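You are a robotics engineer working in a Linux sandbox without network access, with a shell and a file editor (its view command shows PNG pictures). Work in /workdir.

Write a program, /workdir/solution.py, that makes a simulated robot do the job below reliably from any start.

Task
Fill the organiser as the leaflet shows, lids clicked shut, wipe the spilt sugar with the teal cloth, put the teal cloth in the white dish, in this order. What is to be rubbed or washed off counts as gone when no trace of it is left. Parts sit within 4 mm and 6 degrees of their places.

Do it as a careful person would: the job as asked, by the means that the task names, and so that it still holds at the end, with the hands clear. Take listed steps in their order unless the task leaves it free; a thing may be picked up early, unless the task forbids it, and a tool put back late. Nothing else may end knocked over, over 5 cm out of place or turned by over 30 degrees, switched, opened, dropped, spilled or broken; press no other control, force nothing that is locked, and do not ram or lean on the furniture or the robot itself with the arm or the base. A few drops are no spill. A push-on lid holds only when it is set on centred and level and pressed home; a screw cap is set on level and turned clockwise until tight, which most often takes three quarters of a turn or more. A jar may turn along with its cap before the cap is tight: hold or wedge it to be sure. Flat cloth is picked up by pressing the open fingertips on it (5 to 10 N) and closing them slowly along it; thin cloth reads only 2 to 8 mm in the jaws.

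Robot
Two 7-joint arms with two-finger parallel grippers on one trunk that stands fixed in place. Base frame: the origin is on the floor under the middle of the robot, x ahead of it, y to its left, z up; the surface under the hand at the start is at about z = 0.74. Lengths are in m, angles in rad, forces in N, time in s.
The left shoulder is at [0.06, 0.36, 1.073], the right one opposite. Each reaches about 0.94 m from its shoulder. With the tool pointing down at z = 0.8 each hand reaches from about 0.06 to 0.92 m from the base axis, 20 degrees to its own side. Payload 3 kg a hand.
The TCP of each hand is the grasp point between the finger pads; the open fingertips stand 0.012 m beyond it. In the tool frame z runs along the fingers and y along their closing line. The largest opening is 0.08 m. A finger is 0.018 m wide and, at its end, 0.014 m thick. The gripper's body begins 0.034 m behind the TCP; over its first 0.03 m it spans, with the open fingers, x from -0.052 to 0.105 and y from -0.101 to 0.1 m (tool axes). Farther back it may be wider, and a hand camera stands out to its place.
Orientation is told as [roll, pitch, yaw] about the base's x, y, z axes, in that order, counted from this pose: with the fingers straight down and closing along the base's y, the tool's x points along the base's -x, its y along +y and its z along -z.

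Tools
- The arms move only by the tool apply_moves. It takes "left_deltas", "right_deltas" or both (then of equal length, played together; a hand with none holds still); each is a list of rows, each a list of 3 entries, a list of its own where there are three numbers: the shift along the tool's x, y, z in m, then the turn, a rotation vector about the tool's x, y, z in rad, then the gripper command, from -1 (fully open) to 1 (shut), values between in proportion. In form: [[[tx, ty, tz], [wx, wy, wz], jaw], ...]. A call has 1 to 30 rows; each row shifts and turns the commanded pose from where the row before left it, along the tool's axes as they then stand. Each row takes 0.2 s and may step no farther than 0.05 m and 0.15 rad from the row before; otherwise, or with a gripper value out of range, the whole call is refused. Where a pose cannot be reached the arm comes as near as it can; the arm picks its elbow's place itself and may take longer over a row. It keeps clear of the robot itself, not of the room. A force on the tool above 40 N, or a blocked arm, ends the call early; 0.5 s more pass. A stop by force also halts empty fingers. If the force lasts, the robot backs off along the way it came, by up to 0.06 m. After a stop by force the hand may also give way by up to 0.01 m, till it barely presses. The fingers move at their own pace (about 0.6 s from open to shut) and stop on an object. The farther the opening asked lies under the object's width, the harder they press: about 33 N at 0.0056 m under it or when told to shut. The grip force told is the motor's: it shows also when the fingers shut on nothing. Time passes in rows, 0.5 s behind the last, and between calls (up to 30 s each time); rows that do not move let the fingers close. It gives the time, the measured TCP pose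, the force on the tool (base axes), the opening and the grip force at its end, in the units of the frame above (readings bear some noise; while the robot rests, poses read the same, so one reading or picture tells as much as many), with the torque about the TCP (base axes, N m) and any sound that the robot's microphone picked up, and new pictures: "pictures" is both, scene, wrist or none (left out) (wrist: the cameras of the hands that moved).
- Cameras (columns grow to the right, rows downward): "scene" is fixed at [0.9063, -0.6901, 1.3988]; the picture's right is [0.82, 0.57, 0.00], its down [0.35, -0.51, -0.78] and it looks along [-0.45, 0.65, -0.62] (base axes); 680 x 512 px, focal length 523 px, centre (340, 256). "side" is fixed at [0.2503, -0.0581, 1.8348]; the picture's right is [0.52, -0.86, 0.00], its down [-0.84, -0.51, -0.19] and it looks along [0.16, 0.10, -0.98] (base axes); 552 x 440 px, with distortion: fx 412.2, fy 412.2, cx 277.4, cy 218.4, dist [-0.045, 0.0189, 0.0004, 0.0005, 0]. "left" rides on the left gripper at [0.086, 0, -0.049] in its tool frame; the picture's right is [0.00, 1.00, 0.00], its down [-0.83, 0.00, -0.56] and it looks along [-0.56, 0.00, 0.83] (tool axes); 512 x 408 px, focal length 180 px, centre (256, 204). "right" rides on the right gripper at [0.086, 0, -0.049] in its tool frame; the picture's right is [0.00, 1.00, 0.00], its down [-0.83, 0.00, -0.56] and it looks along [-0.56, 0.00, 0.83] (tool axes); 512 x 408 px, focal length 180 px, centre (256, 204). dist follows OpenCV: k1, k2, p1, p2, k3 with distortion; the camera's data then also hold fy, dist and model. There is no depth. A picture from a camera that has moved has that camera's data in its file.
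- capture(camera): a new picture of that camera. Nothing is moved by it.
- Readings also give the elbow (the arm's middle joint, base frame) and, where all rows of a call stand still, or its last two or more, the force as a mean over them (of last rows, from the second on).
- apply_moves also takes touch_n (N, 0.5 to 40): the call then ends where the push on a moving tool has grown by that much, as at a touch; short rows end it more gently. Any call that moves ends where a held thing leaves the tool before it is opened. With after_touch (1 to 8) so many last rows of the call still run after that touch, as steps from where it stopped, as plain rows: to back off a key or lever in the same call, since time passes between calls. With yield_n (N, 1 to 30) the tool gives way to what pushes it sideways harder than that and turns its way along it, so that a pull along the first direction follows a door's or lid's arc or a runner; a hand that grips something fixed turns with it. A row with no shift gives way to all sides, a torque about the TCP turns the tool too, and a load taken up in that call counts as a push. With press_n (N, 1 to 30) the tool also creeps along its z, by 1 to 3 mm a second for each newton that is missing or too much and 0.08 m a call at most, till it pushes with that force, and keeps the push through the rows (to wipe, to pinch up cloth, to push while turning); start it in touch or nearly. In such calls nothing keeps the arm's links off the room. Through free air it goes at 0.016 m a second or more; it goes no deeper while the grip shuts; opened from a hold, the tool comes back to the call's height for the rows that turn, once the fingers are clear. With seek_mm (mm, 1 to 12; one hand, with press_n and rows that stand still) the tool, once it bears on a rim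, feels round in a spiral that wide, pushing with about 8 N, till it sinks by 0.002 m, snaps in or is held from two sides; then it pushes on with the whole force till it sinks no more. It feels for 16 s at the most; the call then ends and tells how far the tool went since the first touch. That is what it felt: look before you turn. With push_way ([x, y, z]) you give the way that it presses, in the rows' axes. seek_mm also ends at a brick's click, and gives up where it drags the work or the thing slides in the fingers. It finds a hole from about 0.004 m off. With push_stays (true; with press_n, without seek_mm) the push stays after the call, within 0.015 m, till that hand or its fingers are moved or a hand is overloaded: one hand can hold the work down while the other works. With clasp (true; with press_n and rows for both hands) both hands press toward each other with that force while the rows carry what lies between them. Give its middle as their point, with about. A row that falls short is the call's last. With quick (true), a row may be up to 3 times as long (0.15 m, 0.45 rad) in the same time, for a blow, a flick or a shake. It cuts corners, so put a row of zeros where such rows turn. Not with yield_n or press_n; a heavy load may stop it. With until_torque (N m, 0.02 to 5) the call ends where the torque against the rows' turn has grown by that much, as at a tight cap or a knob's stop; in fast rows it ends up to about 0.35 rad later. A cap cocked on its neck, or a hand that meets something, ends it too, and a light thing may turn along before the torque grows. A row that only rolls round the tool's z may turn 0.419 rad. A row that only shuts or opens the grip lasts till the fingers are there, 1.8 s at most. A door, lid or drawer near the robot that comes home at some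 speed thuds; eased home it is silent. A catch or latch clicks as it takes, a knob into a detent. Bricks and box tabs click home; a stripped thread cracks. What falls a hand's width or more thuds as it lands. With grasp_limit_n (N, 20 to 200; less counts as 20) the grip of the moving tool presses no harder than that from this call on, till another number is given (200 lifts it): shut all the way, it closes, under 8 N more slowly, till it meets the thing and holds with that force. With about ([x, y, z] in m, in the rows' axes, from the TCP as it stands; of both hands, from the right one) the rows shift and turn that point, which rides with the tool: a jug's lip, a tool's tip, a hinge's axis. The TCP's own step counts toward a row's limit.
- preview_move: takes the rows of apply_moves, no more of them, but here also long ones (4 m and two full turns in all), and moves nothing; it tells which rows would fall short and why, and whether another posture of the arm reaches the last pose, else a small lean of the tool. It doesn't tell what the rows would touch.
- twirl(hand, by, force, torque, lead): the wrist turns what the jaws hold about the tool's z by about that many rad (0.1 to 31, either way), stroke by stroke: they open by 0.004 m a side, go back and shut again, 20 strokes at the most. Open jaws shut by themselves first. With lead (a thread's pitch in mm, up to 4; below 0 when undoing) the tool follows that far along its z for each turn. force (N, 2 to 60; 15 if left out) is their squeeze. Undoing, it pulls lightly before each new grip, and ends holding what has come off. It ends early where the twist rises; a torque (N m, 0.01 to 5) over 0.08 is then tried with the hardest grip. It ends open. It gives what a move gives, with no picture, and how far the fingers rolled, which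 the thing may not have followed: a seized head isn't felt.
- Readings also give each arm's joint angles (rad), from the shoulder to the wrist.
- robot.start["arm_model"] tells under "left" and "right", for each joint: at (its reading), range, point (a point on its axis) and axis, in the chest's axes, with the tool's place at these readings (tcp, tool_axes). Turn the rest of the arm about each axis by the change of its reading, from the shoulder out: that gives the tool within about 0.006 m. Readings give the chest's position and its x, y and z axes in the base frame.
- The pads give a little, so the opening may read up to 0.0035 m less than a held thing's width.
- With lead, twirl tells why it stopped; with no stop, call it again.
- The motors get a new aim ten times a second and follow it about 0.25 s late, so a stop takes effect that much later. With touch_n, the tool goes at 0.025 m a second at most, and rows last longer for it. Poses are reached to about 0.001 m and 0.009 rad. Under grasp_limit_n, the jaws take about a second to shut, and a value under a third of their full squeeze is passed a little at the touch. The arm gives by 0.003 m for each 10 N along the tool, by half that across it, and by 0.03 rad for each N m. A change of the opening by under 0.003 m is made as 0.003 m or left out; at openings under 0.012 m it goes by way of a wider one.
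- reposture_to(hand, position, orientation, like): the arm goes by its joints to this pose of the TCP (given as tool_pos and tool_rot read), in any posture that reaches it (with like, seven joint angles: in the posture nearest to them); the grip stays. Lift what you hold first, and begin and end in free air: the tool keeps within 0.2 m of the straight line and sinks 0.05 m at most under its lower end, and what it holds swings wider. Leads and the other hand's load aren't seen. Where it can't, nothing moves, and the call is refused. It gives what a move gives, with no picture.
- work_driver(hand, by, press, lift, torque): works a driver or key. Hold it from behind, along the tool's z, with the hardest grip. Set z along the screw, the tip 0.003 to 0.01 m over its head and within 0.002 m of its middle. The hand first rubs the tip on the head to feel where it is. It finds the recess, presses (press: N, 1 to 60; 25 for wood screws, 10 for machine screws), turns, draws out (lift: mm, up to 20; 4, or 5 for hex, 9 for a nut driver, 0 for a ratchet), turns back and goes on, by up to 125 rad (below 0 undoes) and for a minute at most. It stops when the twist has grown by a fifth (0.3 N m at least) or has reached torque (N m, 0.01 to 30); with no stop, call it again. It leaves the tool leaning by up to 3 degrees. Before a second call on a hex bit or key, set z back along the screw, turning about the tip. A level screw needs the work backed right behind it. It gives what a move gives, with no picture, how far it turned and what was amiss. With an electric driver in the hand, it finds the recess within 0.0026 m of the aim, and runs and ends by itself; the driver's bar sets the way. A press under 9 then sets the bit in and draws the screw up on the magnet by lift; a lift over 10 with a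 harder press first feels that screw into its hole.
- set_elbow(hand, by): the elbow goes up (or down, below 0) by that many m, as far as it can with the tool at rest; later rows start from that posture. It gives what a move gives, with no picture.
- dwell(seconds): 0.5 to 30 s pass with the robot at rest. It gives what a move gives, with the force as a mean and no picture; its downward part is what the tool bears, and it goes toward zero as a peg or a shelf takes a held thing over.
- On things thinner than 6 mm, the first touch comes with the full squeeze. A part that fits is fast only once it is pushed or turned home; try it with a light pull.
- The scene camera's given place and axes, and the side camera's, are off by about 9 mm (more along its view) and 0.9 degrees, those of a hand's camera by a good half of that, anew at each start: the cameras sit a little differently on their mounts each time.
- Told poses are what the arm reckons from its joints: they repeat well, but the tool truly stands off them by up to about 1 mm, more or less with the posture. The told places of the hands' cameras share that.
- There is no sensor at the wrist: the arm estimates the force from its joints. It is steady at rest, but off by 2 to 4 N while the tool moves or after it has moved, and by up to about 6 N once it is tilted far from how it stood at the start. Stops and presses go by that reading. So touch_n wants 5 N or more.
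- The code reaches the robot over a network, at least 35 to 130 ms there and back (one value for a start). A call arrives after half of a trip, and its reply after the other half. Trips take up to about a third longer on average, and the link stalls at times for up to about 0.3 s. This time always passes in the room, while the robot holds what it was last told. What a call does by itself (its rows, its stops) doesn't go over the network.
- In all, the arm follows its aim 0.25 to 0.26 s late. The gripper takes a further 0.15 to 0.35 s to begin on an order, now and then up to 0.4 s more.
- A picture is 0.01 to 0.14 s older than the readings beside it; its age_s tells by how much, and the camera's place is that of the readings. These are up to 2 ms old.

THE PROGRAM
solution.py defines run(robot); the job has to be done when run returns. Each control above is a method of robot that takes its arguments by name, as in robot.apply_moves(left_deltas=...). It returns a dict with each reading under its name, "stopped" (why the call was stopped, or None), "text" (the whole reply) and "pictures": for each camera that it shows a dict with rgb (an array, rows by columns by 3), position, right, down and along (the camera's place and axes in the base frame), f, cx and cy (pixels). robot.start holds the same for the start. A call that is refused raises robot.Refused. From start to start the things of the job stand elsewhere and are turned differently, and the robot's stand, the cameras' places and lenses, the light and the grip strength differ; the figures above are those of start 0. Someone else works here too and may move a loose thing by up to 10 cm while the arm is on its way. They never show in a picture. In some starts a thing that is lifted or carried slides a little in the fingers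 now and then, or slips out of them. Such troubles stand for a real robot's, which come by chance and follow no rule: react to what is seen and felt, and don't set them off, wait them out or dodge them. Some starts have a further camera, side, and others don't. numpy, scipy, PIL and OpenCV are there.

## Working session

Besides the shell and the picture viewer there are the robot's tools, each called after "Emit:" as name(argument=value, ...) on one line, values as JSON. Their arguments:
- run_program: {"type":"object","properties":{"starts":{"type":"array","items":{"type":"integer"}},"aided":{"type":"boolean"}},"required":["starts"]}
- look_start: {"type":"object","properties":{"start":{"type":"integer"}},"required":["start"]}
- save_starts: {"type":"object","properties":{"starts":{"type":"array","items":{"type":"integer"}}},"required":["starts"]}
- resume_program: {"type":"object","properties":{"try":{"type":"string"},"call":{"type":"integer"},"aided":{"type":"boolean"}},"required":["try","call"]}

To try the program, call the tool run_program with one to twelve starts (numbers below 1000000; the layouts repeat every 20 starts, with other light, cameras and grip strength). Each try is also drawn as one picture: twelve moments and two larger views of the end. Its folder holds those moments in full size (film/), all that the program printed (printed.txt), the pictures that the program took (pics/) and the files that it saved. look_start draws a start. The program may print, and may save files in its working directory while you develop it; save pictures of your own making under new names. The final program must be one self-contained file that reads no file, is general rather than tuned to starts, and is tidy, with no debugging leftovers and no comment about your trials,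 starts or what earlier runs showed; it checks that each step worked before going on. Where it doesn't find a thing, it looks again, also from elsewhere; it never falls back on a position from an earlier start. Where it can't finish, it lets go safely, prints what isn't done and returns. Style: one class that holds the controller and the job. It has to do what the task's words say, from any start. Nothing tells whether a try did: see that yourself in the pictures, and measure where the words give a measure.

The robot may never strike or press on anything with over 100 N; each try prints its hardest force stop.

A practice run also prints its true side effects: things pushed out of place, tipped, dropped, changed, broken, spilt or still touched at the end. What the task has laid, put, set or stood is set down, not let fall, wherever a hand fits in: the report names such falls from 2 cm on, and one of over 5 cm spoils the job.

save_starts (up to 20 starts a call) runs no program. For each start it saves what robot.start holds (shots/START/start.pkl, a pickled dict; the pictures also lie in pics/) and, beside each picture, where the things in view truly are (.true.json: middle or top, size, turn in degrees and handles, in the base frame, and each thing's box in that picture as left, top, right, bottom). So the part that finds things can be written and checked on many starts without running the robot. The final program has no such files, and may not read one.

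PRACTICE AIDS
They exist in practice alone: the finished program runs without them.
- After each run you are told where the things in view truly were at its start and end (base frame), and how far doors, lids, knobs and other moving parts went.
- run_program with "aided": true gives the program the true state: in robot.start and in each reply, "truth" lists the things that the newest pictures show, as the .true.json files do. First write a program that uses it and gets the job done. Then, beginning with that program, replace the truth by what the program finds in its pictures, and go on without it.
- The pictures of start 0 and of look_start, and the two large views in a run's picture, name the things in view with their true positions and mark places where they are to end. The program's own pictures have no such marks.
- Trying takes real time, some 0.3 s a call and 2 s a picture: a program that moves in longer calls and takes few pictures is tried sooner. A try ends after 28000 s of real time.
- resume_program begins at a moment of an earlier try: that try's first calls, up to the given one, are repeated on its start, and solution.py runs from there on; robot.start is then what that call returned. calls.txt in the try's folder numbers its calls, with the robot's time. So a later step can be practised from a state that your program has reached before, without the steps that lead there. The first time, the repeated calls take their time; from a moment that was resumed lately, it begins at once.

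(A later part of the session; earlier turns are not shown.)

```bash
cd /workdir && cat src/b_vision.py && cat vt.py data.py tv1.py
```

```text
# ------------------------------------------------------------------------- pictures

TABLE_COLOUR = np.array([147.0, 110.0, 41.0])
COLOURS = {  # RGB in light and in shade, in a picture that is balanced on the table top
    "wood": ((145, 106, 30), (150, 113, 45), (160, 127, 62), (100, 73, 22)),
    "birch": ((92, 71, 40), (119, 100, 67), (161, 140, 98), (70, 56, 34)),
    "white": ((102, 90, 73), (115, 107, 94), (136, 139, 135), (185, 189, 184)),
    "tissue": ((114, 108, 96), (101, 147, 162), (140, 148, 148), (141, 171, 182), (196, 205, 208),
               (70, 100, 110)),
    "black": ((12, 12, 12), (22, 18, 14), (25, 25, 24), (42, 44, 45)),
    "peach": ((121, 87, 54), (112, 94, 69), (105, 95, 78), (130, 97, 69)),
    "dark": ((41, 29, 11), (47, 32, 7), (42, 33, 20), (45, 39, 33)),
    "amber": ((88, 51, 9), (88, 54, 22), (89, 61, 38), (62, 37, 10)),
    "yellow": ((125, 101, 19), (163, 140, 37), (179, 157, 61)),
    "red": ((85, 25, 20), (123, 32, 29), (125, 46, 44), (151, 70, 69)),
    "green": ((35, 52, 27), (47, 54, 27), (41, 65, 38)),
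    "teal": ((20, 71, 74), (19, 90, 95), (13, 45, 44), (35, 95, 98)),
}
CHANNEL = {colour: index for index, colour in enumerate(COLOURS)}
VOXEL = 0.006


def colour_features(rgb):
    """Two hues and a brightness, each in units of its usual scatter."""
    red, green, blue = np.moveaxis(np.log(np.asarray(rgb, np.float32) + 20), -1, 0)
    return np.stack([(red - green) / 0.04, (blue - green) / 0.1, (red + green + blue) / 0.75], -1)


def colour_odds(image):
    """For each pixel, how likely it is to show each of the colours."""
    swatches = colour_features(np.vstack(list(COLOURS.values())))
    owners = np.repeat(np.eye(len(COLOURS), dtype=np.float32),
                       [len(shades) for shades in COLOURS.values()], axis=0)
    features = colour_features(image).reshape(-1, 3)
    squares = (features ** 2).sum(axis=1)[:, None] - 2 * features @ swatches.T
    likeness = np.square(np.square(6 / (6 + squares + (swatches ** 2).sum(axis=1)))) @ owners
    odds = likeness / (likeness.sum(axis=1, keepdims=True) + 1e-4)
    return odds.reshape(*image.shape[:2], -1)


def table_colour(rgb):
    """The median colour of a picture's wooden pixels, or None if it has too few."""
    red, green, blue = np.moveaxis(rgb.astype(float), -1, 0)
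    wooden = (red > 40) & (blue < 0.5 * red) & (green > 0.6 * red) & (green < 0.92 * red)
    return np.median(rgb[wooden], axis=0) if wooden.sum() > 2000 else None


def make_view(hand, picture, balance, opening, correction):
    """A hand camera's picture with all that is needed to measure in it."""
    told = pose_of(picture["position"])
    told[:3, :3] = Rotation.from_matrix(
        np.column_stack([picture["right"], picture["down"], picture["along"]])).as_matrix()
    image = cv2.GaussianBlur(picture["rgb"].astype(np.float32), (0, 0), 0.6)
    image *= np.float32(TABLE_COLOUR / balance)
    view = SimpleNamespace(hand=hand, told=told, tool=told @ inverse(CAMERA_MOUNT), image=image,
                           odds=colour_odds(image), opening=opening, focal=picture["f"],
                           centre=np.array([picture["cx"], picture["cy"]]) - 0.5)
    correct_view(view, correction)
    return view


def correct_view(view, correction):
    """Place the camera on its mount and mask what its own hand covers (None: not known yet)."""
    view.pose = view.told if correction is None else view.told @ correction
    view.clear = np.ones(view.image.shape[:2], np.float32)
    covers = [transform(finger, piece.corners)
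              for finger in finger_poses(view.opening) for piece in FINGER] + [PALM.points]
    for points in covers:
        pixels = project(view, transform(view.tool, points))
        outline = cv2.convexHull(pixels[pixels[:, 1] > 0].round().astype(np.int32))
        cv2.fillConvexPoly(view.clear, outline, 0)
        cv2.polylines(view.clear, [outline], True, 0, 40 if correction is None else 9)


def project(view, points):
    """Pixels of points; those behind the camera land far outside the picture."""
    local = transform(inverse(view.pose), points)
    pixels = view.centre + view.focal * local[..., :2] / np.maximum(local[..., 2:], 1e-3)
    return np.where(local[..., 2:] > 0.01, pixels, -1e4).astype(np.float32)


def sample(image, pixels):
    """An image's values at a two-dimensional array of pixels; zero outside it."""
    return cv2.remap(image, pixels.astype(np.float32), None, cv2.INTER_LINEAR)


def hidden(points, eye, name, pose, margin):
    """Which points a thing, grown by the margin, hides from the eye."""
    model = SHAPES[name]
    points, eye = transform(inverse(pose), points), transform(inverse(pose), eye)
    near = np.linalg.norm(np.cross(unit(points - eye), model.centre - eye), axis=1)
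    near = np.flatnonzero(near < model.radius + 0.003)
    result = np.zeros(len(points), bool)
    for piece in model.solids if len(near) else ():
        normals, offsets = piece.planes[:, :3], piece.planes[:, 3] - margin
        start, end = points[near] @ normals.T + offsets, normals @ eye + offsets
        crossing = start / (start - end + 1e-12)
        enter = np.where(start > end, crossing, 0).max(axis=1, initial=0)
        leave = np.where(start < end, crossing, 1).min(axis=1, initial=1)
        result[near] |= enter < leave
    return result


def in_sight(view, points, scene, own=None):
    """Which points the view shows, past the hand and past the things of the scene."""
    shown = sample(view.clear, project(view, points)[None])[0] > 0.99
    for name, pose in scene.items():
        shown[shown] = ~hidden(points[shown], view.pose[:3, 3], name, pose,
                               -0.0007 if name == own else 0.0005)
    return shown


# --------------------------------------------------------------- searching by colour

def colour_volume(views, low, high):
    """For each voxel of a box, the mean odds of each colour over the views that show it."""
    axes = [np.arange(start, end, VOXEL) for start, end in zip(low, high)]
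    grid = np.stack(np.meshgrid(*axes, indexing="ij"), axis=-1)
    total = np.zeros((len(grid), grid[0].size // 3, len(COLOURS) + 1), np.float32)
    for view in views:
        layers = np.dstack([view.odds * view.clear[..., None], view.clear])
        total += sample(layers, project(view, grid.reshape(len(grid), -1, 3)))
    odds = (total[..., :-1] / (total[..., -1:] + 0.05)).reshape(*grid.shape[:3], -1)
    return SimpleNamespace(grid=grid[:, :, 0], odds=np.ascontiguousarray(odds.transpose(3, 2, 0, 1)))


def colour_match(volume, name, rest):
    """How well a thing that rests like this matches the volume, at each of its places."""
    layers, rows, columns = volume.odds.shape[1:]
    score = np.zeros((rows, columns), np.float32)
    pieces = [piece for piece in SHAPES[name].solids if piece.colour]
    for piece in pieces:
        step = max(1, len(piece.points) // 60)
        body = piece.points[::step] - 0.002 * piece.normals[::step]
        shell = piece.points[::step] + 0.011 * piece.normals[::step]
        for other in SHAPES[name].solids:
            shell = shell[(shell @ other.planes[:, :3].T + other.planes[:, 3]).max(axis=1) > 0.006]
        for points, weight in ((body, 1.0), (shell, -0.7)):
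            cells = np.round(transform(rest, points) / VOXEL).astype(int)
            cells = cells[(cells[:, 2] >= 0) & (cells[:, 2] < layers)
                          & (np.abs(cells[:, :2]) < (rows, columns)).all(axis=1)]
            for row, column, layer in cells:
                source = volume.odds[CHANNEL[piece.colour], layer,
                                     max(0, row):rows + row, max(0, column):columns + column]
                score[max(0, -row):rows - row, max(0, -column):columns - column] += (
                    source * np.float32(weight / len(cells) / len(pieces)))
    return score


def likely_poses(volume, name, rests, allowed, count):
    """The best matching poses of a thing, at some distance from each other."""
    scores = np.stack([colour_match(volume, name, rest) for rest in rests]) * allowed
    poses = []
    while len(poses) < count and scores.max() > 0.03:
        rest, row, column = np.unravel_index(scores.argmax(), scores.shape)
        poses.append(shifted(rests[rest], volume.grid[row, column]))
        distance = np.linalg.norm(volume.grid - volume.grid[row, column], axis=-1)
        scores[:, distance < 0.5 * SHAPES[name].radius] = 0
    return poses


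# ----------------------------------------------------------------- fitting by edges

def visible_edges(view, name, scene):
    """Samples of the edges of a thing that a view shows, with their colour channels.

    The channel is -1 where the edge isn't part of the outline of a coloured solid.
    """
    model, pose = SHAPES[name], scene[name]
    eye = transform(inverse(pose), view.pose[:3, 3])
    found, channels = [], []
    for edges, colour in ([(piece.edges, piece.colour) for piece in model.solids]
                          + [(edges, None) for edges in model.rims]):
        facing = np.einsum("nij,nj->ni", edges[:, 2:], unit(eye - edges[:, 0]))
        outline = facing.prod(axis=1) < 0
        crease = (facing.min(axis=1) > 0.2) & ((edges[:, 2] * edges[:, 3]).sum(axis=1) < 0.5)
        found.append(edges[outline | crease])
        channels.append(np.where(outline, CHANNEL.get(colour, -1), -1)[outline | crease])
    edges, channels = np.vstack(found), np.concatenate(channels)
    shown = in_sight(view, transform(pose, edges[:, 0]), scene, own=name)
    return edges[shown], channels[shown]


def match_edges(view, name, scene, reach):
    """Look for a thing's edges within some pixels of where the scene has them."""
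    edges, channels = visible_edges(view, name, scene)
    if len(edges) < 8:
        return None
    pose = scene[name]
    points = transform(pose, edges[:, 0])
    pixels = project(view, points)
    along = unit(project(view, transform(pose, edges[:, 0] + 0.001 * edges[:, 1])) - pixels)
    outward = project(view, transform(pose, edges[:, 0] + 0.001 * (edges[:, 2] + edges[:, 3])))
    normals = along[:, ::-1] * (1, -1)
    normals *= np.where(((outward - pixels) * normals).sum(axis=1) < 0, -1, 1)[:, None]

    offsets = np.arange(-2 * reach - 4, 2 * reach + 5) / 2
    line = pixels[:, None] + offsets[:, None] * normals[:, None]
    profile = sum(sample(view.image, line + side * along[:, None]) for side in (-1, 0, 1)) / 3
    slope = np.linalg.norm(profile[:, 4:] - profile[:, :-4], axis=-1)[:, 1:-1]
    strength = slope[:, 1:-1] / (profile[:, 4:-4].mean(axis=-1) + 40)
    odds = sample(view.odds, line)[np.arange(len(line)), :, channels]
    strength *= np.where(channels[:, None] < 0, 0.5,
                         0.3 + np.maximum(0, odds[:, :-8] - odds[:, 8:]))
    strength *= (slope[:, 1:-1] >= slope[:, :-2]) & (slope[:, 1:-1] >= slope[:, 2:])
    strength *= (sample(view.clear, line[:, 4:-4]) > 0.99)
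    strength /= strength + 0.12

    offsets = offsets[4:-4]
    best = (strength * np.exp(-(offsets / reach) ** 2)).argmax(axis=1)
    rows = np.arange(len(best))
    before, peak, after = (slope[rows, best + step] for step in range(3))
    fraction = np.clip((after - before) / (2 * (2 * peak - before - after) + 1e-6), -0.5, 0.5)
    local = transform(inverse(view.pose), points)
    gradient = np.column_stack([normals, -(normals * local[:, :2]).sum(axis=1) / local[:, 2]])
    return SimpleNamespace(points=points, shift=offsets[best] + fraction / 2,
                           strength=strength[rows, best],
                           gradient=gradient * view.focal / local[:, 2:] @ view.pose[:3, :3].T)


def edge_rates(match, frame):
    """How the edges move in the picture as the thing shifts and turns in a frame."""
    gradient = match.gradient @ frame[:3, :3]
    return np.hstack([gradient, np.cross(transform(inverse(frame), match.points), gradient)])


def robust_step(rates, shifts, strengths, slack, taken, scale):
    """The step that best explains the edges' shifts, held back by the slack of each unknown."""
    rates, step = rates * slack, np.zeros(len(slack))
    taken = taken / np.where(slack > 0, slack, 1)
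    for widening in (3, 1.5, 1, 1):
        misses = (shifts - rates @ step) / (scale * widening)
        weighted = rates.T * (strengths ** 2 / (1 + misses ** 2) ** 2)
        step = np.linalg.solve(weighted @ rates + np.eye(len(slack)), weighted @ shifts - taken)
    return step * slack


def agreement(views, name, scene):
    """The share of a thing's edges that the views show in place, and how many were tested."""
    matches = [match for view in views if (match := match_edges(view, name, scene, 2))]
    if not matches:
        return 0.0, 0
    hits = np.concatenate([match.strength * np.exp(-match.shift ** 2 / 2) for match in matches])
    return hits.sum() / (len(hits) + 10), len(hits)


def fit_pose(views, name, scene, slack, axes=np.eye(4), reaches=(7, 4, 3, 2, 2)):
    """The pose at which a thing's edges lie on those in the views.

    slack: how far it may be off along and about the given axes, through its middle.
    """
    scene, slack, taken = dict(scene), np.array(slack, float), np.zeros(6)
    for reach in reaches:
        matches = [match for view in views if (match := match_edges(view, name, scene, reach))]
        if not matches:
            break
        frame = axes.copy()
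        frame[:3, 3] = transform(scene[name], SHAPES[name].centre)
        step = robust_step(np.vstack([edge_rates(match, frame) for match in matches]),
                           np.concatenate([match.shift for match in matches]),
                           np.concatenate([match.strength for match in matches]),
                           slack, taken, reach / 3)
        taken += step
        scene[name] = frame @ small_motion(step) @ inverse(frame) @ scene[name]
    return scene[name]


def calibrate(views, scene, names, correction, reaches):
    """Fit one camera's place on its mount along with the places of some things it sees."""
    scene = dict(scene)
    slack = np.array([0.01] * 3 + [0.01] * 3 + [0.02, 0.02, 0, 0, 0, 0.1] * len(names))
    for reach in reaches:
        rates, matches = [], []
        for view, (index, name) in itertools.product(views, enumerate(names, 1)):
            if match := match_edges(view, name, scene, reach):
                rows = np.zeros((len(match.shift), len(slack)))
                rows[:, :6] = -edge_rates(match, view.pose)
                rows[:, 6 * index:6 * index + 6] = edge_rates(match, scene[name])
                rates.append(rows)
                matches.append(match)
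        step = robust_step(np.vstack(rates), np.concatenate([match.shift for match in matches]),
                           np.concatenate([match.strength for match in matches]),
                           slack, np.zeros(len(slack)), reach / 3).reshape(-1, 6)
        correction = correction @ small_motion(step[0])
        for name, motion in zip(names, step[1:]):
            scene[name] = scene[name] @ small_motion(motion)
        for view in views:
            correct_view(view, correction)
    return correction, scene
import time
exec(open('src/a_geometry.py').read()+open('src/b_vision.py').read())
from data import *
def tposes(c):
    out={}
    for n,t in c['truth'].items():
        if n=='sugar': out['tray']=pose_of((t['centre'][0]+0.175,t['centre'][1]+0.025,0.74))
        elif t.get('tilt',0)<2: out[n]=pose_of((*t['centre'][:2],t.get('foot_top_z',[0.74])[0] if n not in('leaflet','cloth') else 0.74),yaw=np.radians(t.get('yaw',0)+(90 if n=='leaflet' else 0)))
    return out
def mkviews(S,idx,corr=None):
    W={h:np.median([(w:=table_colour(c['rgb']))/w[1] for c in S[:16] if c['cam']==h],0) for h in HANDS}
    return [make_view(S[i]['cam'],S[i],W[S[i]['cam']]*table_colour(S[i]['rgb'])[1],S[i]['state'][S[i]['cam']+'_grip_width'],corr and corr[S[i]['cam']]) for i in idx]
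def draw(v,scene,names=None,k=2,crop=None):
    im=cv2.resize(np.clip(v.image*(0.6+0.4*v.clear[...,None])*1.2,0,255).astype(np.uint8),None,fx=k,fy=k,interpolation=cv2.INTER_CUBIC)
    for n in names or scene:
        e,ch=visible_edges(v,n,scene)
        for p,c in zip(project(v,transform(scene[n],e[:,0])),ch): cv2.circle(im,tuple(np.round(((p+0.5)*k-0.5)*16).astype(int)),8,(0,255,0) if c>=0 else (255,0,255),-1,cv2.LINE_AA,4)
    if crop:
        p=project(v,transform(scene[crop[0]],SHAPES[crop[0]].centre)); im=cv2.getRectSubPix(im,(crop[1],crop[2]),tuple(float(x) for x in np.clip(p*k,0,(512*k,408*k))))
    return im
def vec(P): return np.r_[P[:3,3]*1000,np.degrees(Rotation.from_matrix(P[:3,:3]).as_rotvec())]
np.set_printoptions(suppress=True,precision=2,linewidth=200)
import os,sys,glob,pickle,numpy as np,cv2
from dev import save,grid
NAMES={'tissue holder':'holder','tissue pack':'pack','tissue cover':'cover','peach flask':'flask','soy sauce cruet':'soy','vinegar cruet':'vinegar','toothpick pot':'pot','toothpick cap':'cap','teal cloth':'cloth','white dish':'dish','leaflet':'leaflet','spilt sugar':'sugar'}
RUNS=[os.path.basename(d) for d in sorted(glob.glob('runs/01[12]_*'))]+['010_start2']
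def snaps(run): return [pickle.load(open(f,'rb')) for f in sorted(glob.glob(f'runs/{run}/snap*.pkl'))]
def cal(run,h): return np.load(f'tmp/cal_{run}_{h}.npy')
from vt import *
for run in RUNS:
    S=snaps(run); T=tposes(S[15]); t0=time.time()
    for h in HANDS:
        idx=[i for i in range(16) if S[i]['cam']==h and S[i]['tag'] in('survey','calib')]
        V=mkviews(S,idx)
        vol=colour_volume(V[:3],(0.15,-0.7,0.74),(1.1,0.7,0.78))
        P=likely_poses(vol,'tray',[pose_of(yaw=y) for y in np.arange(36)*np.pi/18],1,1)[0]
        c,sc=calibrate(V,{'tray':P},['tray'],np.eye(4),(10,8,6,4,3,2,2,2))
        x=cal(run,h)
        print(run,h[0],'coarse',vec(inverse(T['tray'])@P)[[0,1,5]],'tray',vec(inverse(T['tray'])@sc['tray'])[[0,1,5]],'cal diff',vec(inverse(small_motion(x[:6]))@c),'%.1f'%(x[6]*1000),'agr %.2f'%agreement(V,'tray',sc)[0])
    print(time.time()-t0)
save(grid([draw(v,sc,k=3,crop=('tray',760,600)) for v in V[3:7]],2))
```

```bash
cd /workdir && cat expcore.py expmain.py
```

```text
import pickle
LOG=open('log.txt','w')
def log(*a): LOG.write(' '.join(map(str,a))+'\n'); LOG.flush()
NAMES={'tissue holder':'holder','tissue pack':'pack','tissue cover':'cover','peach flask':'flask','soy sauce cruet':'soy','vinegar cruet':'vinegar','toothpick pot':'pot','toothpick cap':'cap','teal cloth':'cloth','white dish':'dish','leaflet':'leaflet','spilt sugar':'sugar'}
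TILTS=(0,-0.15,0.15,-0.3,0.3,-0.45,0.45,0.6)
class Job:
    def __init__(s,robot):
        s.robot=robot; s.reading=robot.start; s.opening={h:0.08 for h in HANDS}; s.table=0.74; s.poses={}; s.truth={}; s.n=0; s.held=None; s.active=None
        s.note(robot.start)
    def note(s,r):
        for t in r.get('truth') or []:
            if 'centre' not in t or t['name'] not in NAMES: continue
            n=NAMES[t['name']]; old=s.truth.get(n); s.truth[n]=t
            if old and n!=s.held and np.linalg.norm(np.subtract(old['centre'],t['centre']))>0.004: log('  MOVED',n,old['centre'],t['centre'],t.get('tilt'),'t',r.get('clock'))
            if n=='sugar': s.poses['tray']=pose_of((t['centre'][0]+0.175,t['centre'][1]+0.025,0.74))
            else: s.poses[n]=pose_of((*t['centre'][:2],t.get('foot_top_z',[0.74])[0]),yaw=np.radians(t.get('yaw',0)+(90 if n in('leaflet',) else 0)))
    def tool(s,h):
        roll,tilt,yaw=s.reading[h+'_tool_rot']; return tool_pose(s.reading[h+'_tool_pos'],yaw,tilt,roll)
    def send(s,h,rows,**k):
        for i in range(0,len(rows),30):
            r=s.reading=s.robot.apply_moves(**{h+'_deltas':rows[i:i+30]},**k); s.note(r)
            ex=[x[:230] for x in r['text'].split('\n') if not x.startswith(('left_','right_','clock','chest','left joints','right joints','stops so far')) and 'changed by as much' not in x]
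            log('  ',h[0],r['clock'],r[h+'_tool_pos'],r[h+'_tool_rot'],'F',r[h+'_wrist_force'],'w',r[h+'_grip_width'],r[h+'_grip_force'],'touch' if r['stopped'] else '',ex or '', (s.held,np.round(s.truth[s.held]['centre']-s.tool(h)[:3,3],4),s.truth[s.held].get('tilt')) if s.held else '')
            if r['stopped']: return False
        return True
    def jaw(s,h): return 1-2*s.opening[h]/0.08
    def move(s,h,*poses,pace=0.04,hold=0,**k):
        path=[s.tool(h)]
        for p in poses: path+=waypoints(h,path[-1],p,pace)
        return s.send(h,deltas(path+[path[-1]]*hold,s.jaw(h)),**k)
    def grip(s,h,w,**k):
        s.opening[h]=w; s.send(h,[[[0,0,0],[0,0,0],s.jaw(h)]],**k)
    def snap(s,h,tag):
        r=s.robot.capture(camera=h); s.note(r)
        d=dict(r['pictures'][h]); d['state']={k:v for k,v in s.reading.items() if k not in('pictures','arm_model','truth')}; d['truth']=dict(s.truth); d['cam']=h; d['tag']=tag; d['held']=s.held
        pickle.dump(d,open(f'snap{s.n:03d}.pkl','wb')); log('snap',s.n,h,tag); s.n+=1
    def obstacles(s,*out):
        return cKDTree(np.vstack([transform(p,SHAPES[n].points) for n,p in s.poses.items() if n not in out]))
    def clearance(s,tree,h,pose,opening,load=None,limit=0.03):
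        body=transform(pose,HAND_POINTS)
        pts=[body]+[transform(pose@f,FINGER_POINTS) for f in finger_poses(opening)]
        if load is not None: pts.append(transform(pose,load))
        gap=tree.query(np.vstack(pts),distance_upper_bound=limit)[0].min()
        w=wrist_centre(h,pose); arm=w+np.outer([0,0.15,0.3,0.45],SHOULDERS[h]-w)
        return min(gap,limit,body[:,2].min()-s.table,tree.query(arm)[0].min()-0.085)
    def route(s,h,start,end,opening,name=None,load=None,floor=0):
        tree=s.obstacles(name)
        for rise,pull in sorted(itertools.product(np.arange(0,0.35,0.02),(0,0.08,0.16)),key=lambda x:x[0]+0.3*x[1]):
            z=max(start[2,3],end[2,3],floor)+rise
            a=raised(start,z-start[2,3]); b=raised(end,z-end[2,3])
            c=[a,shifted(a,(-pull,0,0)),shifted(b,(-pull,0,0)),b] if pull else [a,b]
            path=[a]+[p for u,v in zip(c,c[1:]) for p in waypoints(h,u,v,0.02)]
            if all(s.clearance(tree,h,p,opening,load,0.02)>=0.02 for p in path): return c+[end]
    def reaches(s,h,poses):
        path=[s.tool(h)]
        for p in poses: path+=waypoints(h,path[-1],p,0.25,0.9)
        r=s.robot.preview_move(**{h+'_deltas':deltas(path,s.jaw(h))})
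        if 'fall short' in r['text']: log('   preview',r['text'][:200])
        return 'fall short' not in r['text']
    def grasps(s,h,name,base,tilt,tree,opening):
        p=PARTS[name]; height=p.tip+FINGERTIP*np.cos(tilt)+0.009*abs(np.sin(tilt)); out=[]
        own=cKDTree(SHAPES[name].points)
        if own.query(transform(tool_pose((0,0,height),0,tilt),HAND_POINTS))[0].min()<0.005: return out
        for spin in np.arange(0,2*np.pi-0.01,SHAPES[name].turn or np.pi/18):
            pose=base@tool_pose((0,0,height),spin,tilt); cost=strain(h,pose)
            if cost==np.inf: continue
            gap=s.clearance(tree,h,pose,opening,limit=0.02)
            if gap>0.005: out.append((cost+(0.02-gap)**2*1e4,pose,gap))
        return sorted(out,key=lambda x:x[0])
    def plan(s,name,goal):
        p=PARTS[name]; tree=s.obstacles(name); tree2=s.obstacles(name,*{'holder':['tray'],'pack':['holder','tray'],'cover':['holder','pack'],'cap':['pot']}.get(name,[])); plans=[]
        for h in HANDS:
            for tilt in TILTS:
                B=s.grasps(h,name,goal,tilt,tree2,p.width+0.012)
                A=s.grasps(h,name,s.poses[name],tilt,tree,min(0.08,p.width+0.024)) if B else []
                for a in A:
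                    for b in B:
                        plans.append((a[0]+b[0]+1.5*abs(tilt)+0.1*abs(wrist_turn(h,a[1])[0]-wrist_turn(h,b[1])[0]),h,tilt,a,b))
        plans.sort(key=lambda x:x[0]); bad=set(); log('plans',name,len(plans))
        for c,h,tilt,a,b in plans:
            if id(a) in bad or id(b) in bad: continue
            s.use(h)
            if len(bad)>15: break
            if not s.reaches(h,[raised(a[1],0.12),a[1]]): bad.add(id(a)); continue
            if not s.reaches(h,[raised(a[1],0.12),a[1],raised(a[1],0.1),raised(b[1],0.1),b[1]]): bad.add(id(b)); continue
            log('PLAN',name,h,'cost %.2f tilt %.2f yaw %.2f -> %.2f gaps %.4f %.4f'%(c,tilt,wrist_turn(h,a[1])[0],wrist_turn(h,b[1])[0],a[2],b[2]))
            return h,a[1],b[1]
    def travel(s,h,end,**k):
        s.move(h,*s.route(h,s.tool(h),end,s.opening[h],floor=0.9),**k)
    def park(s,h):
        s.travel(h,tool_pose((0.36,HANDS[h]*0.52,1.08),0))
    def use(s,h):
        if s.active not in (None,h): s.park(s.active)
        s.active=h
    def view(s,cam,yaw,tilt):
        t=tool_pose((0,0,0),yaw,tilt); return shifted(t,cam-(t@CAMERA_MOUNT)[:3,3])
    def fill(s,name,last):
        p=PARTS[name]; goal=s.poses['tray']@p.seat; relay=False
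        for attempt in range(3):
            plan=s.plan(name,goal)
            if not plan and name=='holder':
                goal=pose_of(s.poses['tray'][:3,3]+(-0.08,0.2,0),yaw=np.pi/2); plan=s.plan(name,goal); log('RELAY holder'); relay=True
            if not plan: log('NOPLAN',name); return last
            h,a,b=plan
            last=h; was=s.poses[name].copy()
            s.opening[h]=min(0.08,p.width+0.024)
            s.travel(h,raised(a,0.12)); s.snap(h,name+' high')
            if np.abs(was-s.poses[name]).max()>0.004: continue
            s.move(h,raised(a,SHAPES[name].height-p.tip+0.012)); s.snap(h,name+' low')
            if np.abs(was-s.poses[name]).max()>0.004: continue
            s.move(h,a,pace=0.01,hold=1)
            if np.abs(was-s.poses[name]).max()>0.004: s.move(h,raised(a,0.12)); continue
            break
        s.grip(h,0,grasp_limit_n=p.squeeze); s.held=name
        hold=inverse(s.tool(h))@s.poses[name]; load=transform(hold,SHAPES[name].points)
        c=inverse(a)@was; d=(hold-c)[:3,3]; d[1]=0; b=shifted(b,-b[:3,:3]@d)
        ok=s.move(h,raised(a,0.03),pace=0.015); s.snap(h,name+' lifted')
        ok=ok and s.move(h,*s.route(h,s.tool(h),raised(b,p.sink+0.025),p.width,name,load),pace=0.03)
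        if ok: ok=s.move(h,raised(b,p.sink+0.005),pace=0.01,hold=1)
        s.snap(h,name+' hover')
        if ok:
            d=goal[:2,3]-s.truth[name]['centre'][:2]
            if np.abs(d).max()>0.0012:
                log('SLID',name,d,s.truth[name]); b=shifted(b,(*d,0)); s.move(h,raised(b,p.sink+0.005),pace=0.01,hold=1); s.snap(h,name+' hover')
        if s.reading[h+'_grip_width']<p.width-0.008 or not ok:
            log('LOST',name,s.truth[name]); s.reading=s.robot.dwell(seconds=3); s.note(s.reading); log(s.truth[name]); s.held=None
            s.opening[h]=0.08; s.move(h,raised(s.tool(h),0.12)); s.snap(h,name+' lost')
            if s.truth[name]['tilt']>5:
                c=np.array(s.truth[name]['centre']); s.poses[name]=pose_of(c-(0,0,0.03))
                for turn in (-0.9,0,0.9):
                    o=c-SHOULDERS[h]; yaw=np.arctan2(o[1],o[0])+turn
                    t=tool_pose((0,0,0),yaw,0.3)@CAMERA_MOUNT; v=s.view(c-t[:3,2]*0.28,yaw,0.3)
                    if strain(h,v)<1 and s.clearance(s.obstacles(),h,v,0.08)>=0.03: s.travel(h,v,hold=1); s.snap(h,name+' lying')
                return h
            return s.fill(name,h)
        s.move(h,raised(b,-0.004),pace=0.002,touch_n=8)
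        err=s.tool(h)[2,3]-b[2,3]; log('depth',name,round(err,4))
        if err>0.005:
            s.send(h,[[[0,0,0],[0,0,0],1]]*3,press_n=10,seek_mm=4,push_way=list(b[2,:3]*-1)); err=s.tool(h)[2,3]-b[2,3]; log('depth seek',name,round(err,4))
        if p.lid and err<0.005:
            for f in (10,15,20,25,30):
                if 'snap' in s.reading['text']: break
                s.send(h,[[[0,0,0],[0,0,0],1]]*3,press_n=f,push_way=list(b[2,:3]*-1))
            log('CLICK',name,'snap' in s.reading['text'],f,s.reading[h+'_wrist_force'])
        s.grip(h,p.width+0.012); s.move(h,raised(s.tool(h),0.12)); s.held=None; s.snap(h,name+' placed')
        log('RESULT',name,np.round((s.poses[name]-goal)[:3,3],4))
        if relay: return s.fill(name,h)
        return h
    def cloth_poses(s,h,base,z,spins):
        out=[]; tree=s.obstacles('cloth','dish')
        for spin in spins:
            pose=tool_pose((*base[:2,3],z),heading(base)+spin)
            c=strain(h,pose); g=s.clearance(tree,h,pose,0.08)
            if c<np.inf and g>0.01: out.append((c-g*10+0.1*abs(wrapped(heading(base)+spin)),pose))
        return [p for c,p in sorted(out,key=lambda x:x[0])]
    def cloth(s):
        h='left'; s.use(h); s.opening[h]=0.08
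        a=s.cloth_poses(h,s.poses['cloth'],0.755,np.arange(4)*np.pi/2)[0]
        s.travel(h,raised(a,0.14)); s.snap(h,'cloth high')
        a=s.cloth_poses(h,s.poses['cloth'],0.755,np.arange(4)*np.pi/2)[0]
        s.move(h,raised(a,0.02)); s.move(h,a,pace=0.002,touch_n=6)
        s.opening[h]=0; s.held='cloth'
        s.send(h,[[[0,0,0],[0,0,0],float(j)] for j in list(np.linspace(-1,1,13)[1:])+[1]*3],press_n=8,grasp_limit_n=200)
        s.move(h,raised(s.tool(h),0.10),pace=0.02); s.snap(h,'cloth lifted')
        c=np.array(s.truth['sugar']['centre']); c[2]=0.76
        s.travel(h,tool_pose(c+(0,0.0,0.16))); s.snap(h,'sugar before')
        s.move(h,tool_pose(c+(-0.01,0.10,0.08)),tool_pose(c+(-0.01,0.10,0.015)))
        s.move(h,tool_pose(c+(-0.01,0.10,-0.005)),pace=0.002,touch_n=6)
        c[2]=s.tool(h)[2,3]
        s.move(h,tool_pose(c+(-0.01,-0.10,0)),pace=0.015,press_n=6); c[2]=s.tool(h)[2,3]
        s.move(h,tool_pose(c+(0.015,-0.10,0)),tool_pose(c+(0.015,0.10,0)),pace=0.015,press_n=6)
        s.move(h,raised(s.tool(h),0.16),pace=0.02); s.snap(h,'sugar after')
        c[2]=0.76
        goals=[p for p in s.cloth_poses(h,s.poses['dish'],0.775,np.arange(12)*np.pi/6) if s.reaches(h,[raised(p,0.12),p])]
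        if not goals:
            log('RELAY cloth')
            s.move(h,tool_pose(c+(0,0,0.12)),tool_pose(c+(0,0,0.015))); s.move(h,tool_pose(c+(0,0,-0.005)),pace=0.002,touch_n=6)
            s.grip(h,0.03); s.move(h,raised(s.tool(h),0.14),pace=0.02); s.held=None; s.snap(h,'cloth down')
            h='right'; s.use(h); s.opening[h]=0.08
            s.travel(h,tool_pose(c+(0,0,0.14))); s.snap(h,'cloth again')
            c[:2]=s.truth['cloth']['centre'][:2]
            s.move(h,tool_pose(c+(0,0,0.02))); s.move(h,tool_pose(c+(0,0,-0.0055)),pace=0.002,touch_n=6)
            s.opening[h]=0; s.held='cloth'
            s.send(h,[[[0,0,0],[0,0,0],float(j)] for j in list(np.linspace(-1,1,13)[1:])+[1]*3],grasp_limit_n=200,**({'press_n':8} if s.reading['stopped'] else {}))
            s.move(h,raised(s.tool(h),0.10),pace=0.02); s.snap(h,'cloth lifted')
            goals=[p for p in s.cloth_poses(h,s.poses['dish'],0.775,np.arange(12)*np.pi/6) if s.reaches(h,[raised(p,0.12),p])]
        b=goals[0]
        s.move(h,*s.route(h,s.tool(h),raised(b,0.12),0.01,'cloth',block(0.13,0.08,0,0.06).points,floor=0.9)); s.snap(h,'dish high')
        b[:2,3]=s.poses['dish'][:2,3]
        s.move(h,raised(b,0.12),raised(b,0.01)); s.move(h,raised(b,-0.018),pace=0.002,touch_n=6)
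        s.grip(h,0.04); s.move(h,raised(s.tool(h),0.14),pace=0.02); s.held=None; s.snap(h,'cloth placed'); log('CLOTH',s.truth['cloth'],s.truth['dish'])
def run(robot):
    s=Job(robot)
    for h,side in HANDS.items(): s.move(h,raised(s.tool(h),1.1-s.tool(h)[2,3]),tool_pose((0.36,side*0.52,1.08),0))
    for h,side in HANDS.items():
        for cam,tilt in (((0.42,0.30,1.15),0.55),((0.60,0.28,1.15),0.45),((0.47,0,1.15),0.45)):
            s.move(h,s.view(np.array(cam)*(1,side,1),0,tilt),hold=1); s.snap(h,'survey')
        c=s.poses['tray'][:3,3]
        for turn,tilt,dist in ((-1.5,0.1,0.30),(-0.7,0.5,0.26),(0,0.0,0.26),(0.7,0.5,0.30),(1.5,0.1,0.28)):
            o=c-SHOULDERS[h]; yaw=np.arctan2(o[1],o[0])+turn
            t=tool_pose((0,0,0),yaw,tilt)@CAMERA_MOUNT
            for back in (0,0.04,0.08,0.12,0.16):
                v=s.view(c-t[:3,2]*dist-unit(o*(1,1,0))*back,yaw,tilt)
                if strain(h,v)<1 and s.clearance(s.obstacles(),h,v,0.08)>=0.03:
                    s.travel(h,v,hold=1); s.snap(h,'calib'); break
        s.park(h)
    last=None
    try:
        for name in PARTS: last=s.fill(name,last)
    except StopIteration: return
    s.travel(last,s.view(s.poses['tray'][:3,3]+(-0.15,0,0.3),0,0.45)); s.snap(last,'end')
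    s.cloth()
```

View /workdir/start0/pics/000_scene.png

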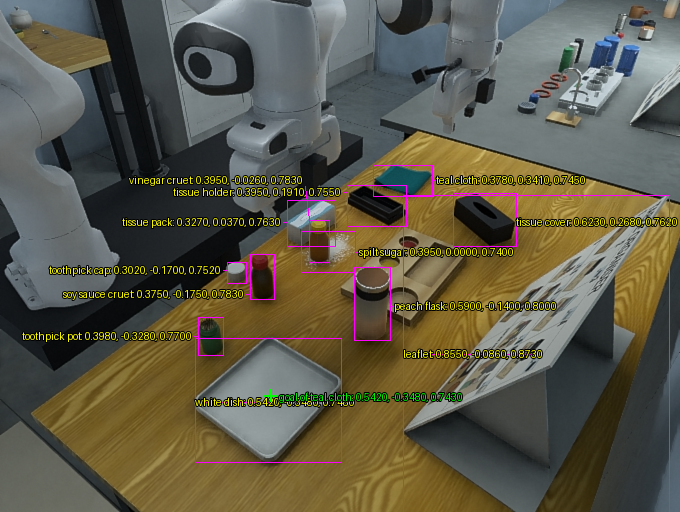

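```bash
cd /workdir && cat dev.py && ls runs && ls runs/012_start25 | head -80 && cat runs/012_start25/log.txt | head -60
```

```text
import pickle,cv2,numpy as np,glob
from scipy.spatial.transform import Rotation as Rot
R0=np.diag([-1.,1,-1])
def rot(rpy): return Rot.from_euler('xyz',rpy).as_matrix()@R0
def load(run,i): return pickle.load(open(glob.glob(f'runs/{run}*/snap{i:03d}.pkl')[0],'rb'))
def proj(c,P):
    P=np.asarray(P,float)-c['position']
    z=P@c['along']
    return np.stack([c['cx']+c['f']*(P@c['right'])/z,c['cy']+c['f']*(P@c['down'])/z],-1)
def grid(ims,n):
    ims=list(ims)
    H=max(i.shape[0] for i in ims);W=max(i.shape[1] for i in ims)
    ims=[cv2.copyMakeBorder(i,0,H-i.shape[0],0,W-i.shape[1],0) for i in ims]
    while len(ims)%n: ims.append(np.zeros_like(ims[0]))
    return np.vstack([np.hstack(ims[i:i+n]) for i in range(0,len(ims),n)])
def save(im,name='a'): cv2.imwrite(f'tmp/{name}.png',np.ascontiguousarray(im[:,:,::-1]) if im.ndim==3 else im)
def ortho(c,O,U,V,ur,vr,res):
    u=np.arange(ur[0],ur[1],res);v=np.arange(vr[0],vr[1],res)
    P=O+u[None,:,None]*U+v[:,None,None]*V
    q=proj(c,P).astype(np.float32)-0.5
    return cv2.remap(c['rgb'],q[...,0],q[...,1],cv2.INTER_CUBIC)
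def rule(im,ur,vr,res,step=0.02):
    for u in np.arange(np.ceil(ur[0]/step)*step,ur[1],step):
        x=int(round((u-ur[0])/res)); im[::4,min(x,im.shape[1]-1)]=(255,0,255); cv2.putText(im,'%d'%round(u*1000),(x+1,10),0,0.35,(255,255,0),1)
    for v in np.arange(np.ceil(vr[0]/step)*step,vr[1],step):
        y=int(round((v-vr[0])/res)); im[min(y,im.shape[0]-1),::4]=(255,0,255); cv2.putText(im,'%d'%round(v*1000),(0,y-1),0,0.35,(255,255,0),1)
    return im
from scipy.optimize import least_squares
def fix(c,x):
    R=np.stack([c['right'],c['down'],c['along']],1); R=Rot.from_matrix(R).as_matrix()
    d=dict(c); d['position']=c['position']+R@x[:3]; R=R@Rot.from_rotvec(x[3:6]).as_matrix()
    d['right'],d['down'],d['along']=R.T
    return d
def back(c,q,z):
    q=np.asarray(q,float)
    d=c['along']+((q[...,0]-c['cx'])/c['f'])[...,None]*c['right']+((q[...,1]-c['cy'])/c['f'])[...,None]*c['down']
    return c['position']+d*((z-c['position'][2])/d[...,2])[...,None]
def top(c,z,xr,yr,res):
    return ortho(c,np.array([0,0,z]),np.array([0,1.,0]),np.array([1.,0,0]),yr,xr,res)
def texcal(cs,x0=None,verbose=True):
    x=np.zeros(7) if x0 is None else x0.copy(); res=0.001; xr=(0.25,0.85); yr=(-0.5,0.5)
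    for it,S in enumerate((16,5,3)):
        O=[];M=[]
        for c in cs:
            k=fix(c,x); im=top(k,0.74+x[6],xr,yr,res).astype(np.float32)
            X,Y=np.meshgrid(np.arange(*xr,res),np.arange(*yr,res),indexing='ij'); P=np.stack([X,Y,0*X+0.74],-1)
            v=P-k['position']; dep=v@k['along']; dist=np.linalg.norm(v,axis=-1)
            r,g,b=im[...,0]+1,im[...,1]+1,im[...,2]+1
            m=(b/r<0.45)&(g/r>0.62)&(g/r<0.88)&(r>50)&(dep>0.02)&(dep/k['f']*dist/(k['position'][2]-0.74)<0.0022)
            L=np.log(im.sum(2)+10); O.append(cv2.GaussianBlur(L,(0,0),1.2)-cv2.GaussianBlur(L,(0,0),5)); M.append(cv2.erode(m.astype(np.uint8),np.ones((49,49),np.uint8)))
        obs=[]
        for i in range(len(cs)):
            for j in range(i):
                for a in range(45,O[0].shape[0]-45,20):
                    for b in range(45,O[0].shape[1]-45,20):
                        if not(M[i][a,b] and M[j][a,b]): continue
                        T=O[i][a-18:a+19,b-18:b+19]; r=cv2.matchTemplate(O[j][a-18-S:a+19+S,b-18-S:b+19+S],T,cv2.TM_CCOEFF_NORMED)
                        u,w=np.unravel_index(r.argmax(),r.shape)
                        if r[u,w]<0.7 or u in(0,2*S) or w in(0,2*S): continue
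                        g=np.array([r[u+1,w]-r[u-1,w],r[u,w+1]-r[u,w-1]])/2
                        hxy=(r[u+1,w+1]+r[u-1,w-1]-r[u+1,w-1]-r[u-1,w+1])/4
                        H=-np.array([[r[u+1,w]+r[u-1,w]-2*r[u,w],hxy],[hxy,r[u,w+1]+r[u,w-1]-2*r[u,w]]])
                        e,V=np.linalg.eigh(H)
                        if e[0]<0.002: continue
                        d=np.array([u-S,w-S])+np.linalg.solve(H,g)
                        Pi=np.array([xr[0]+a*res,yr[0]+b*res,0.74+x[6]]); Pj=Pi+[d[0]*res,d[1]*res,0]
                        obs.append((i,j,proj(fix(cs[i],x),Pi),proj(fix(cs[j],x),Pj),(V*np.sqrt(e/0.2)).T))
        I=np.array([o[0] for o in obs]);J=np.array([o[1] for o in obs]);Qi=np.array([o[2] for o in obs]);Qj=np.array([o[3] for o in obs]);W=np.array([o[4] for o in obs])
        def f(x):
            A=np.zeros((len(obs),3));Bb=A.copy()
            for n,c in enumerate(cs):
                k=fix(c,x); A[I==n]=back(k,Qi[I==n],0.74+x[6]); Bb[J==n]=back(k,Qj[J==n],0.74+x[6])
            return np.einsum('nij,nj->ni',W,(A-Bb)[:,:2]).ravel()*1000
        s=least_squares(f,x,loss='cauchy',f_scale=1.0 if it==0 else 0.3,x_scale=0.001); x=s.x
        if verbose: print(len(obs),np.round(x[:3]*1000,2),np.round(np.degrees(x[3:6]),3),round(x[6]*1000,2),np.median(np.abs(s.fun)))
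    return x
002_start0
003_start0
004_start0
005_start0
006_start0
007_start0
008_start0
009_start0
010_start1
010_start10
010_start2
011_start1
011_start10
011_start6
012_start23
012_start24
012_start25
012_start27
012_start28
012_start29
012_start31
012_start32
013_start32
014_start32
015_start32
016_start32
017_start32
018_start32
019_start32
calls.txt
film
film.png
log.txt
pics
printed.txt
snap000.pkl
snap001.pkl
snap002.pkl
snap003.pkl
snap004.pkl
snap005.pkl
snap006.pkl
snap007.pkl
snap008.pkl
snap009.pkl
snap010.pkl
snap011.pkl
snap012.pkl
snap013.pkl
snap014.pkl
snap015.pkl
snap016.pkl
snap017.pkl
snap018.pkl
snap019.pkl
snap020.pkl
snap021.pkl
snap022.pkl
snap023.pkl
snap024.pkl
snap025.pkl
snap026.pkl
snap027.pkl
snap028.pkl
snap029.pkl
snap030.pkl
snap031.pkl
snap032.pkl
snap033.pkl
snap034.pkl
snap035.pkl
snap036.pkl
snap037.pkl
snap038.pkl
snap039.pkl
snap040.pkl
snap041.pkl
snap042.pkl
snap043.pkl
snap044.pkl
snap045.pkl
snap046.pkl
snap047.pkl
snap048.pkl
snap049.pkl
snap050.pkl
snap051.pkl
snap052.pkl
snap053.pkl
snap054.pkl
snap055.pkl
snap056.pkl
snap057.pkl
snap058.pkl
snap059.pkl
snap060.pkl
snap061.pkl
snap062.pkl
snap063.pkl
snap064.pkl
snap065.pkl
solution.py
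   l 3.5 [0.3604, 0.5195, 1.0799] [0.0, 0.0, 0.0] F [-0.1, 0.3, 2.5] w 0.0801 0.2   
   r 6.8 [0.3587, -0.52, 1.0802] [0.004, -0.002, 0.002] F [1.2, -0.7, 0.5] w 0.0801 0.0   
   l 9.7 [0.4674, 0.3007, 1.0631] [-0.002, 0.552, -0.003] F [-1.6, -0.4, -0.3] w 0.0801 0.1   
snap 0 left survey
   l 11.6 [0.6555, 0.2806, 1.0688] [0.0, 0.452, -0.002] F [-0.7, 0.4, 1.5] w 0.0801 0.2   
snap 1 left survey
   l 14.1 [0.5271, -0.0014, 1.068] [0.0, 0.444, 0.007] F [-0.9, 0.4, 1.9] w 0.0801 0.0   
snap 2 left survey
   l 19.1 [0.7439, 0.0826, 0.9457] [0.0, 0.101, -1.972] F [-2.7, -0.6, 1.4] w 0.0801 0.2   
snap 3 left calib
   l 21.9 [0.6589, 0.0365, 0.9145] [-0.002, 0.505, -1.173] F [0.1, 1.0, 1.7] w 0.0801 0.0   
snap 4 left calib
   l 24.8 [0.6664, 0.0529, 0.9055] [-0.005, 0.002, -0.471] F [0.0, 2.3, 0.0] w 0.0801 0.1   
snap 5 left calib
   l 27.7 [0.6714, 0.066, 0.9542] [-0.002, 0.499, 0.232] F [-1.3, 1.9, 2.9] w 0.0801 0.1   
snap 6 left calib
   l 30.5 [0.6925, -0.0201, 0.9278] [-0.004, 0.097, 1.03] F [-0.8, -0.3, 0.9] w 0.0801 0.0   
snap 7 left calib
   l 36.2 [0.361, 0.5195, 1.081] [0.002, -0.002, 0.0] F [-1.1, 1.1, -0.2] w 0.0801 0.1   
   r 38.5 [0.4687, -0.3003, 1.0631] [0.005, 0.55, -0.002] F [0.3, -0.2, 0.7] w 0.0801 0.1   
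snap 8 right survey
   r 40.5 [0.6557, -0.2799, 1.0677] [-0.003, 0.452, 0.003] F [-0.6, -0.1, -0.6] w 0.0801 0.2   
snap 9 right survey
   r 43.1 [0.5271, 0.0004, 1.0681] [-0.002, 0.447, -0.004] F [1.0, -0.8, 0.1] w 0.0801 0.0   
snap 10 right survey
   r 46.7 [0.6842, 0.0769, 0.9458] [-0.003, 0.103, -0.972] F [0.2, -1.1, 0.3] w 0.0801 0.1   
snap 11 right calib
   r 49.4 [0.6429, -0.0398, 0.9148] [-0.002, 0.497, -0.171] F [0.5, -0.1, -0.5] w 0.0801 0.0   
snap 12 right calib
   r 52.2 [0.6678, -0.0056, 0.9059] [0.0, -0.003, 0.525] F [0.3, -0.6, 0.6] w 0.0801 0.1   
snap 13 right calib
   r 55.1 [0.6239, -0.0143, 0.9537] [0.004, 0.499, 1.23] F [0.8, -1.4, 1.7] w 0.0801 0.0   
snap 14 right calib
   r 57.9 [0.7437, -0.0224, 0.9292] [0.0, 0.099, 2.025] F [0.6, -1.2, 0.0] w 0.0801 0.2   
snap 15 right calib
   r 62.9 [0.3616, -0.5204, 1.0806] [-0.002, 0.0, 0.002] F [2.7, -0.5, 1.3] w 0.0801 0.0   
plans holder 5
PLAN holder left cost 1.12 tilt 0.15 yaw -2.91 -> -1.57 gaps 0.0151 0.0200
   l 69.8 [0.8267, 0.3633, 0.8897] [0.003, 0.145, -2.915] F [-1.0, -0.1, 2.4] w 0.075 0.1   
snap 16 left holder high
   l 71.2 [0.8284, 0.3647, 0.7947] [0.0, 0.152, -2.915] F [-1.3, 0.8, 1.9] w 0.075 0.1   
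snap 17 left holder low
   l 72.8 [0.8278, 0.3638, 0.771] [0.0, 0.152, -2.915] F [-1.3, -0.4, 1.6] w 0.075 0.0   
   l 74.5 [0.828, 0.3639, 0.7711] [-0.003, 0.148, -2.915] F [-1.8, 0.2, 3.1] w 0.0504 31.3   
   l 75.5 [0.8278, 0.3636, 0.8006] [-0.005, 0.148, -2.915] F [-1.2, 0.8, -0.8] w 0.0504 31.2   ('holder', array([ 0.0002,  0.0004, -0.0156]), 0)
snap 18 left holder lifted
   l 82.0 [0.7542, 0.0682, 0.8153] [0.005, 0.147, -1.579] F [-0.1, 1.3, 1.2] w 0.0504 30.4   ('holder', array([-0.0002, -0.0002, -0.0163]), 1)
   l 83.5 [0.7535, 0.0671, 0.7936] [-0.002, 0.152, -1.564] F [-0.2, 1.3, -0.1] w 0.0504 31.2   ('holder', array([ 0.0005,  0.0009, -0.0156]), 0)
snap 19 left holder hover
   l 86.6 [0.7539, 0.0675, 0.7773] [0.005, 0.146, -1.571] F [-0.9, 2.2, 4.1] w 0.0504 31.2 touch  ('holder', array([ 0.0001,  0.0005, -0.0163]), 1)
depth holder 0.0002
   l 87.8 [0.7538, 0.0675, 0.7772] [0.005, 0.146, -1.571] F [-1.1, 1.7, 2.2] w 0.0633 0.0   ('holder', array([-0.0008,  0.0005, -0.0162]), 0)
   l 89.7 [0.7537, 0.0687, 0.8973] [0.002, 0.148, -1.571] F [-0.6, -1.1, 1.7] w 0.0633 0.1   ('holder', array([-0.0007, -0.0007, -0.1363]), 0)
snap 20 left holder placed
RESULT holder [-0.001  0.     0.   ]
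plans pack 8
PLAN pack left cost 0.64 tilt 0.15 yaw -1.83 -> -1.57 gaps 0.0200 0.0200
   l 93.0 [0.6302, 0.1859, 0.9041] [0.0, 0.149, -1.831] F [-0.3, 2.7, 0.0] w 0.0633 0.0   
snap 21 left pack high
   l 94.3 [0.6288, 0.1865, 0.8114] [0.0, 0.149, -1.831] F [1.2, 0.5, 0.7] w 0.0633 0.1   
```

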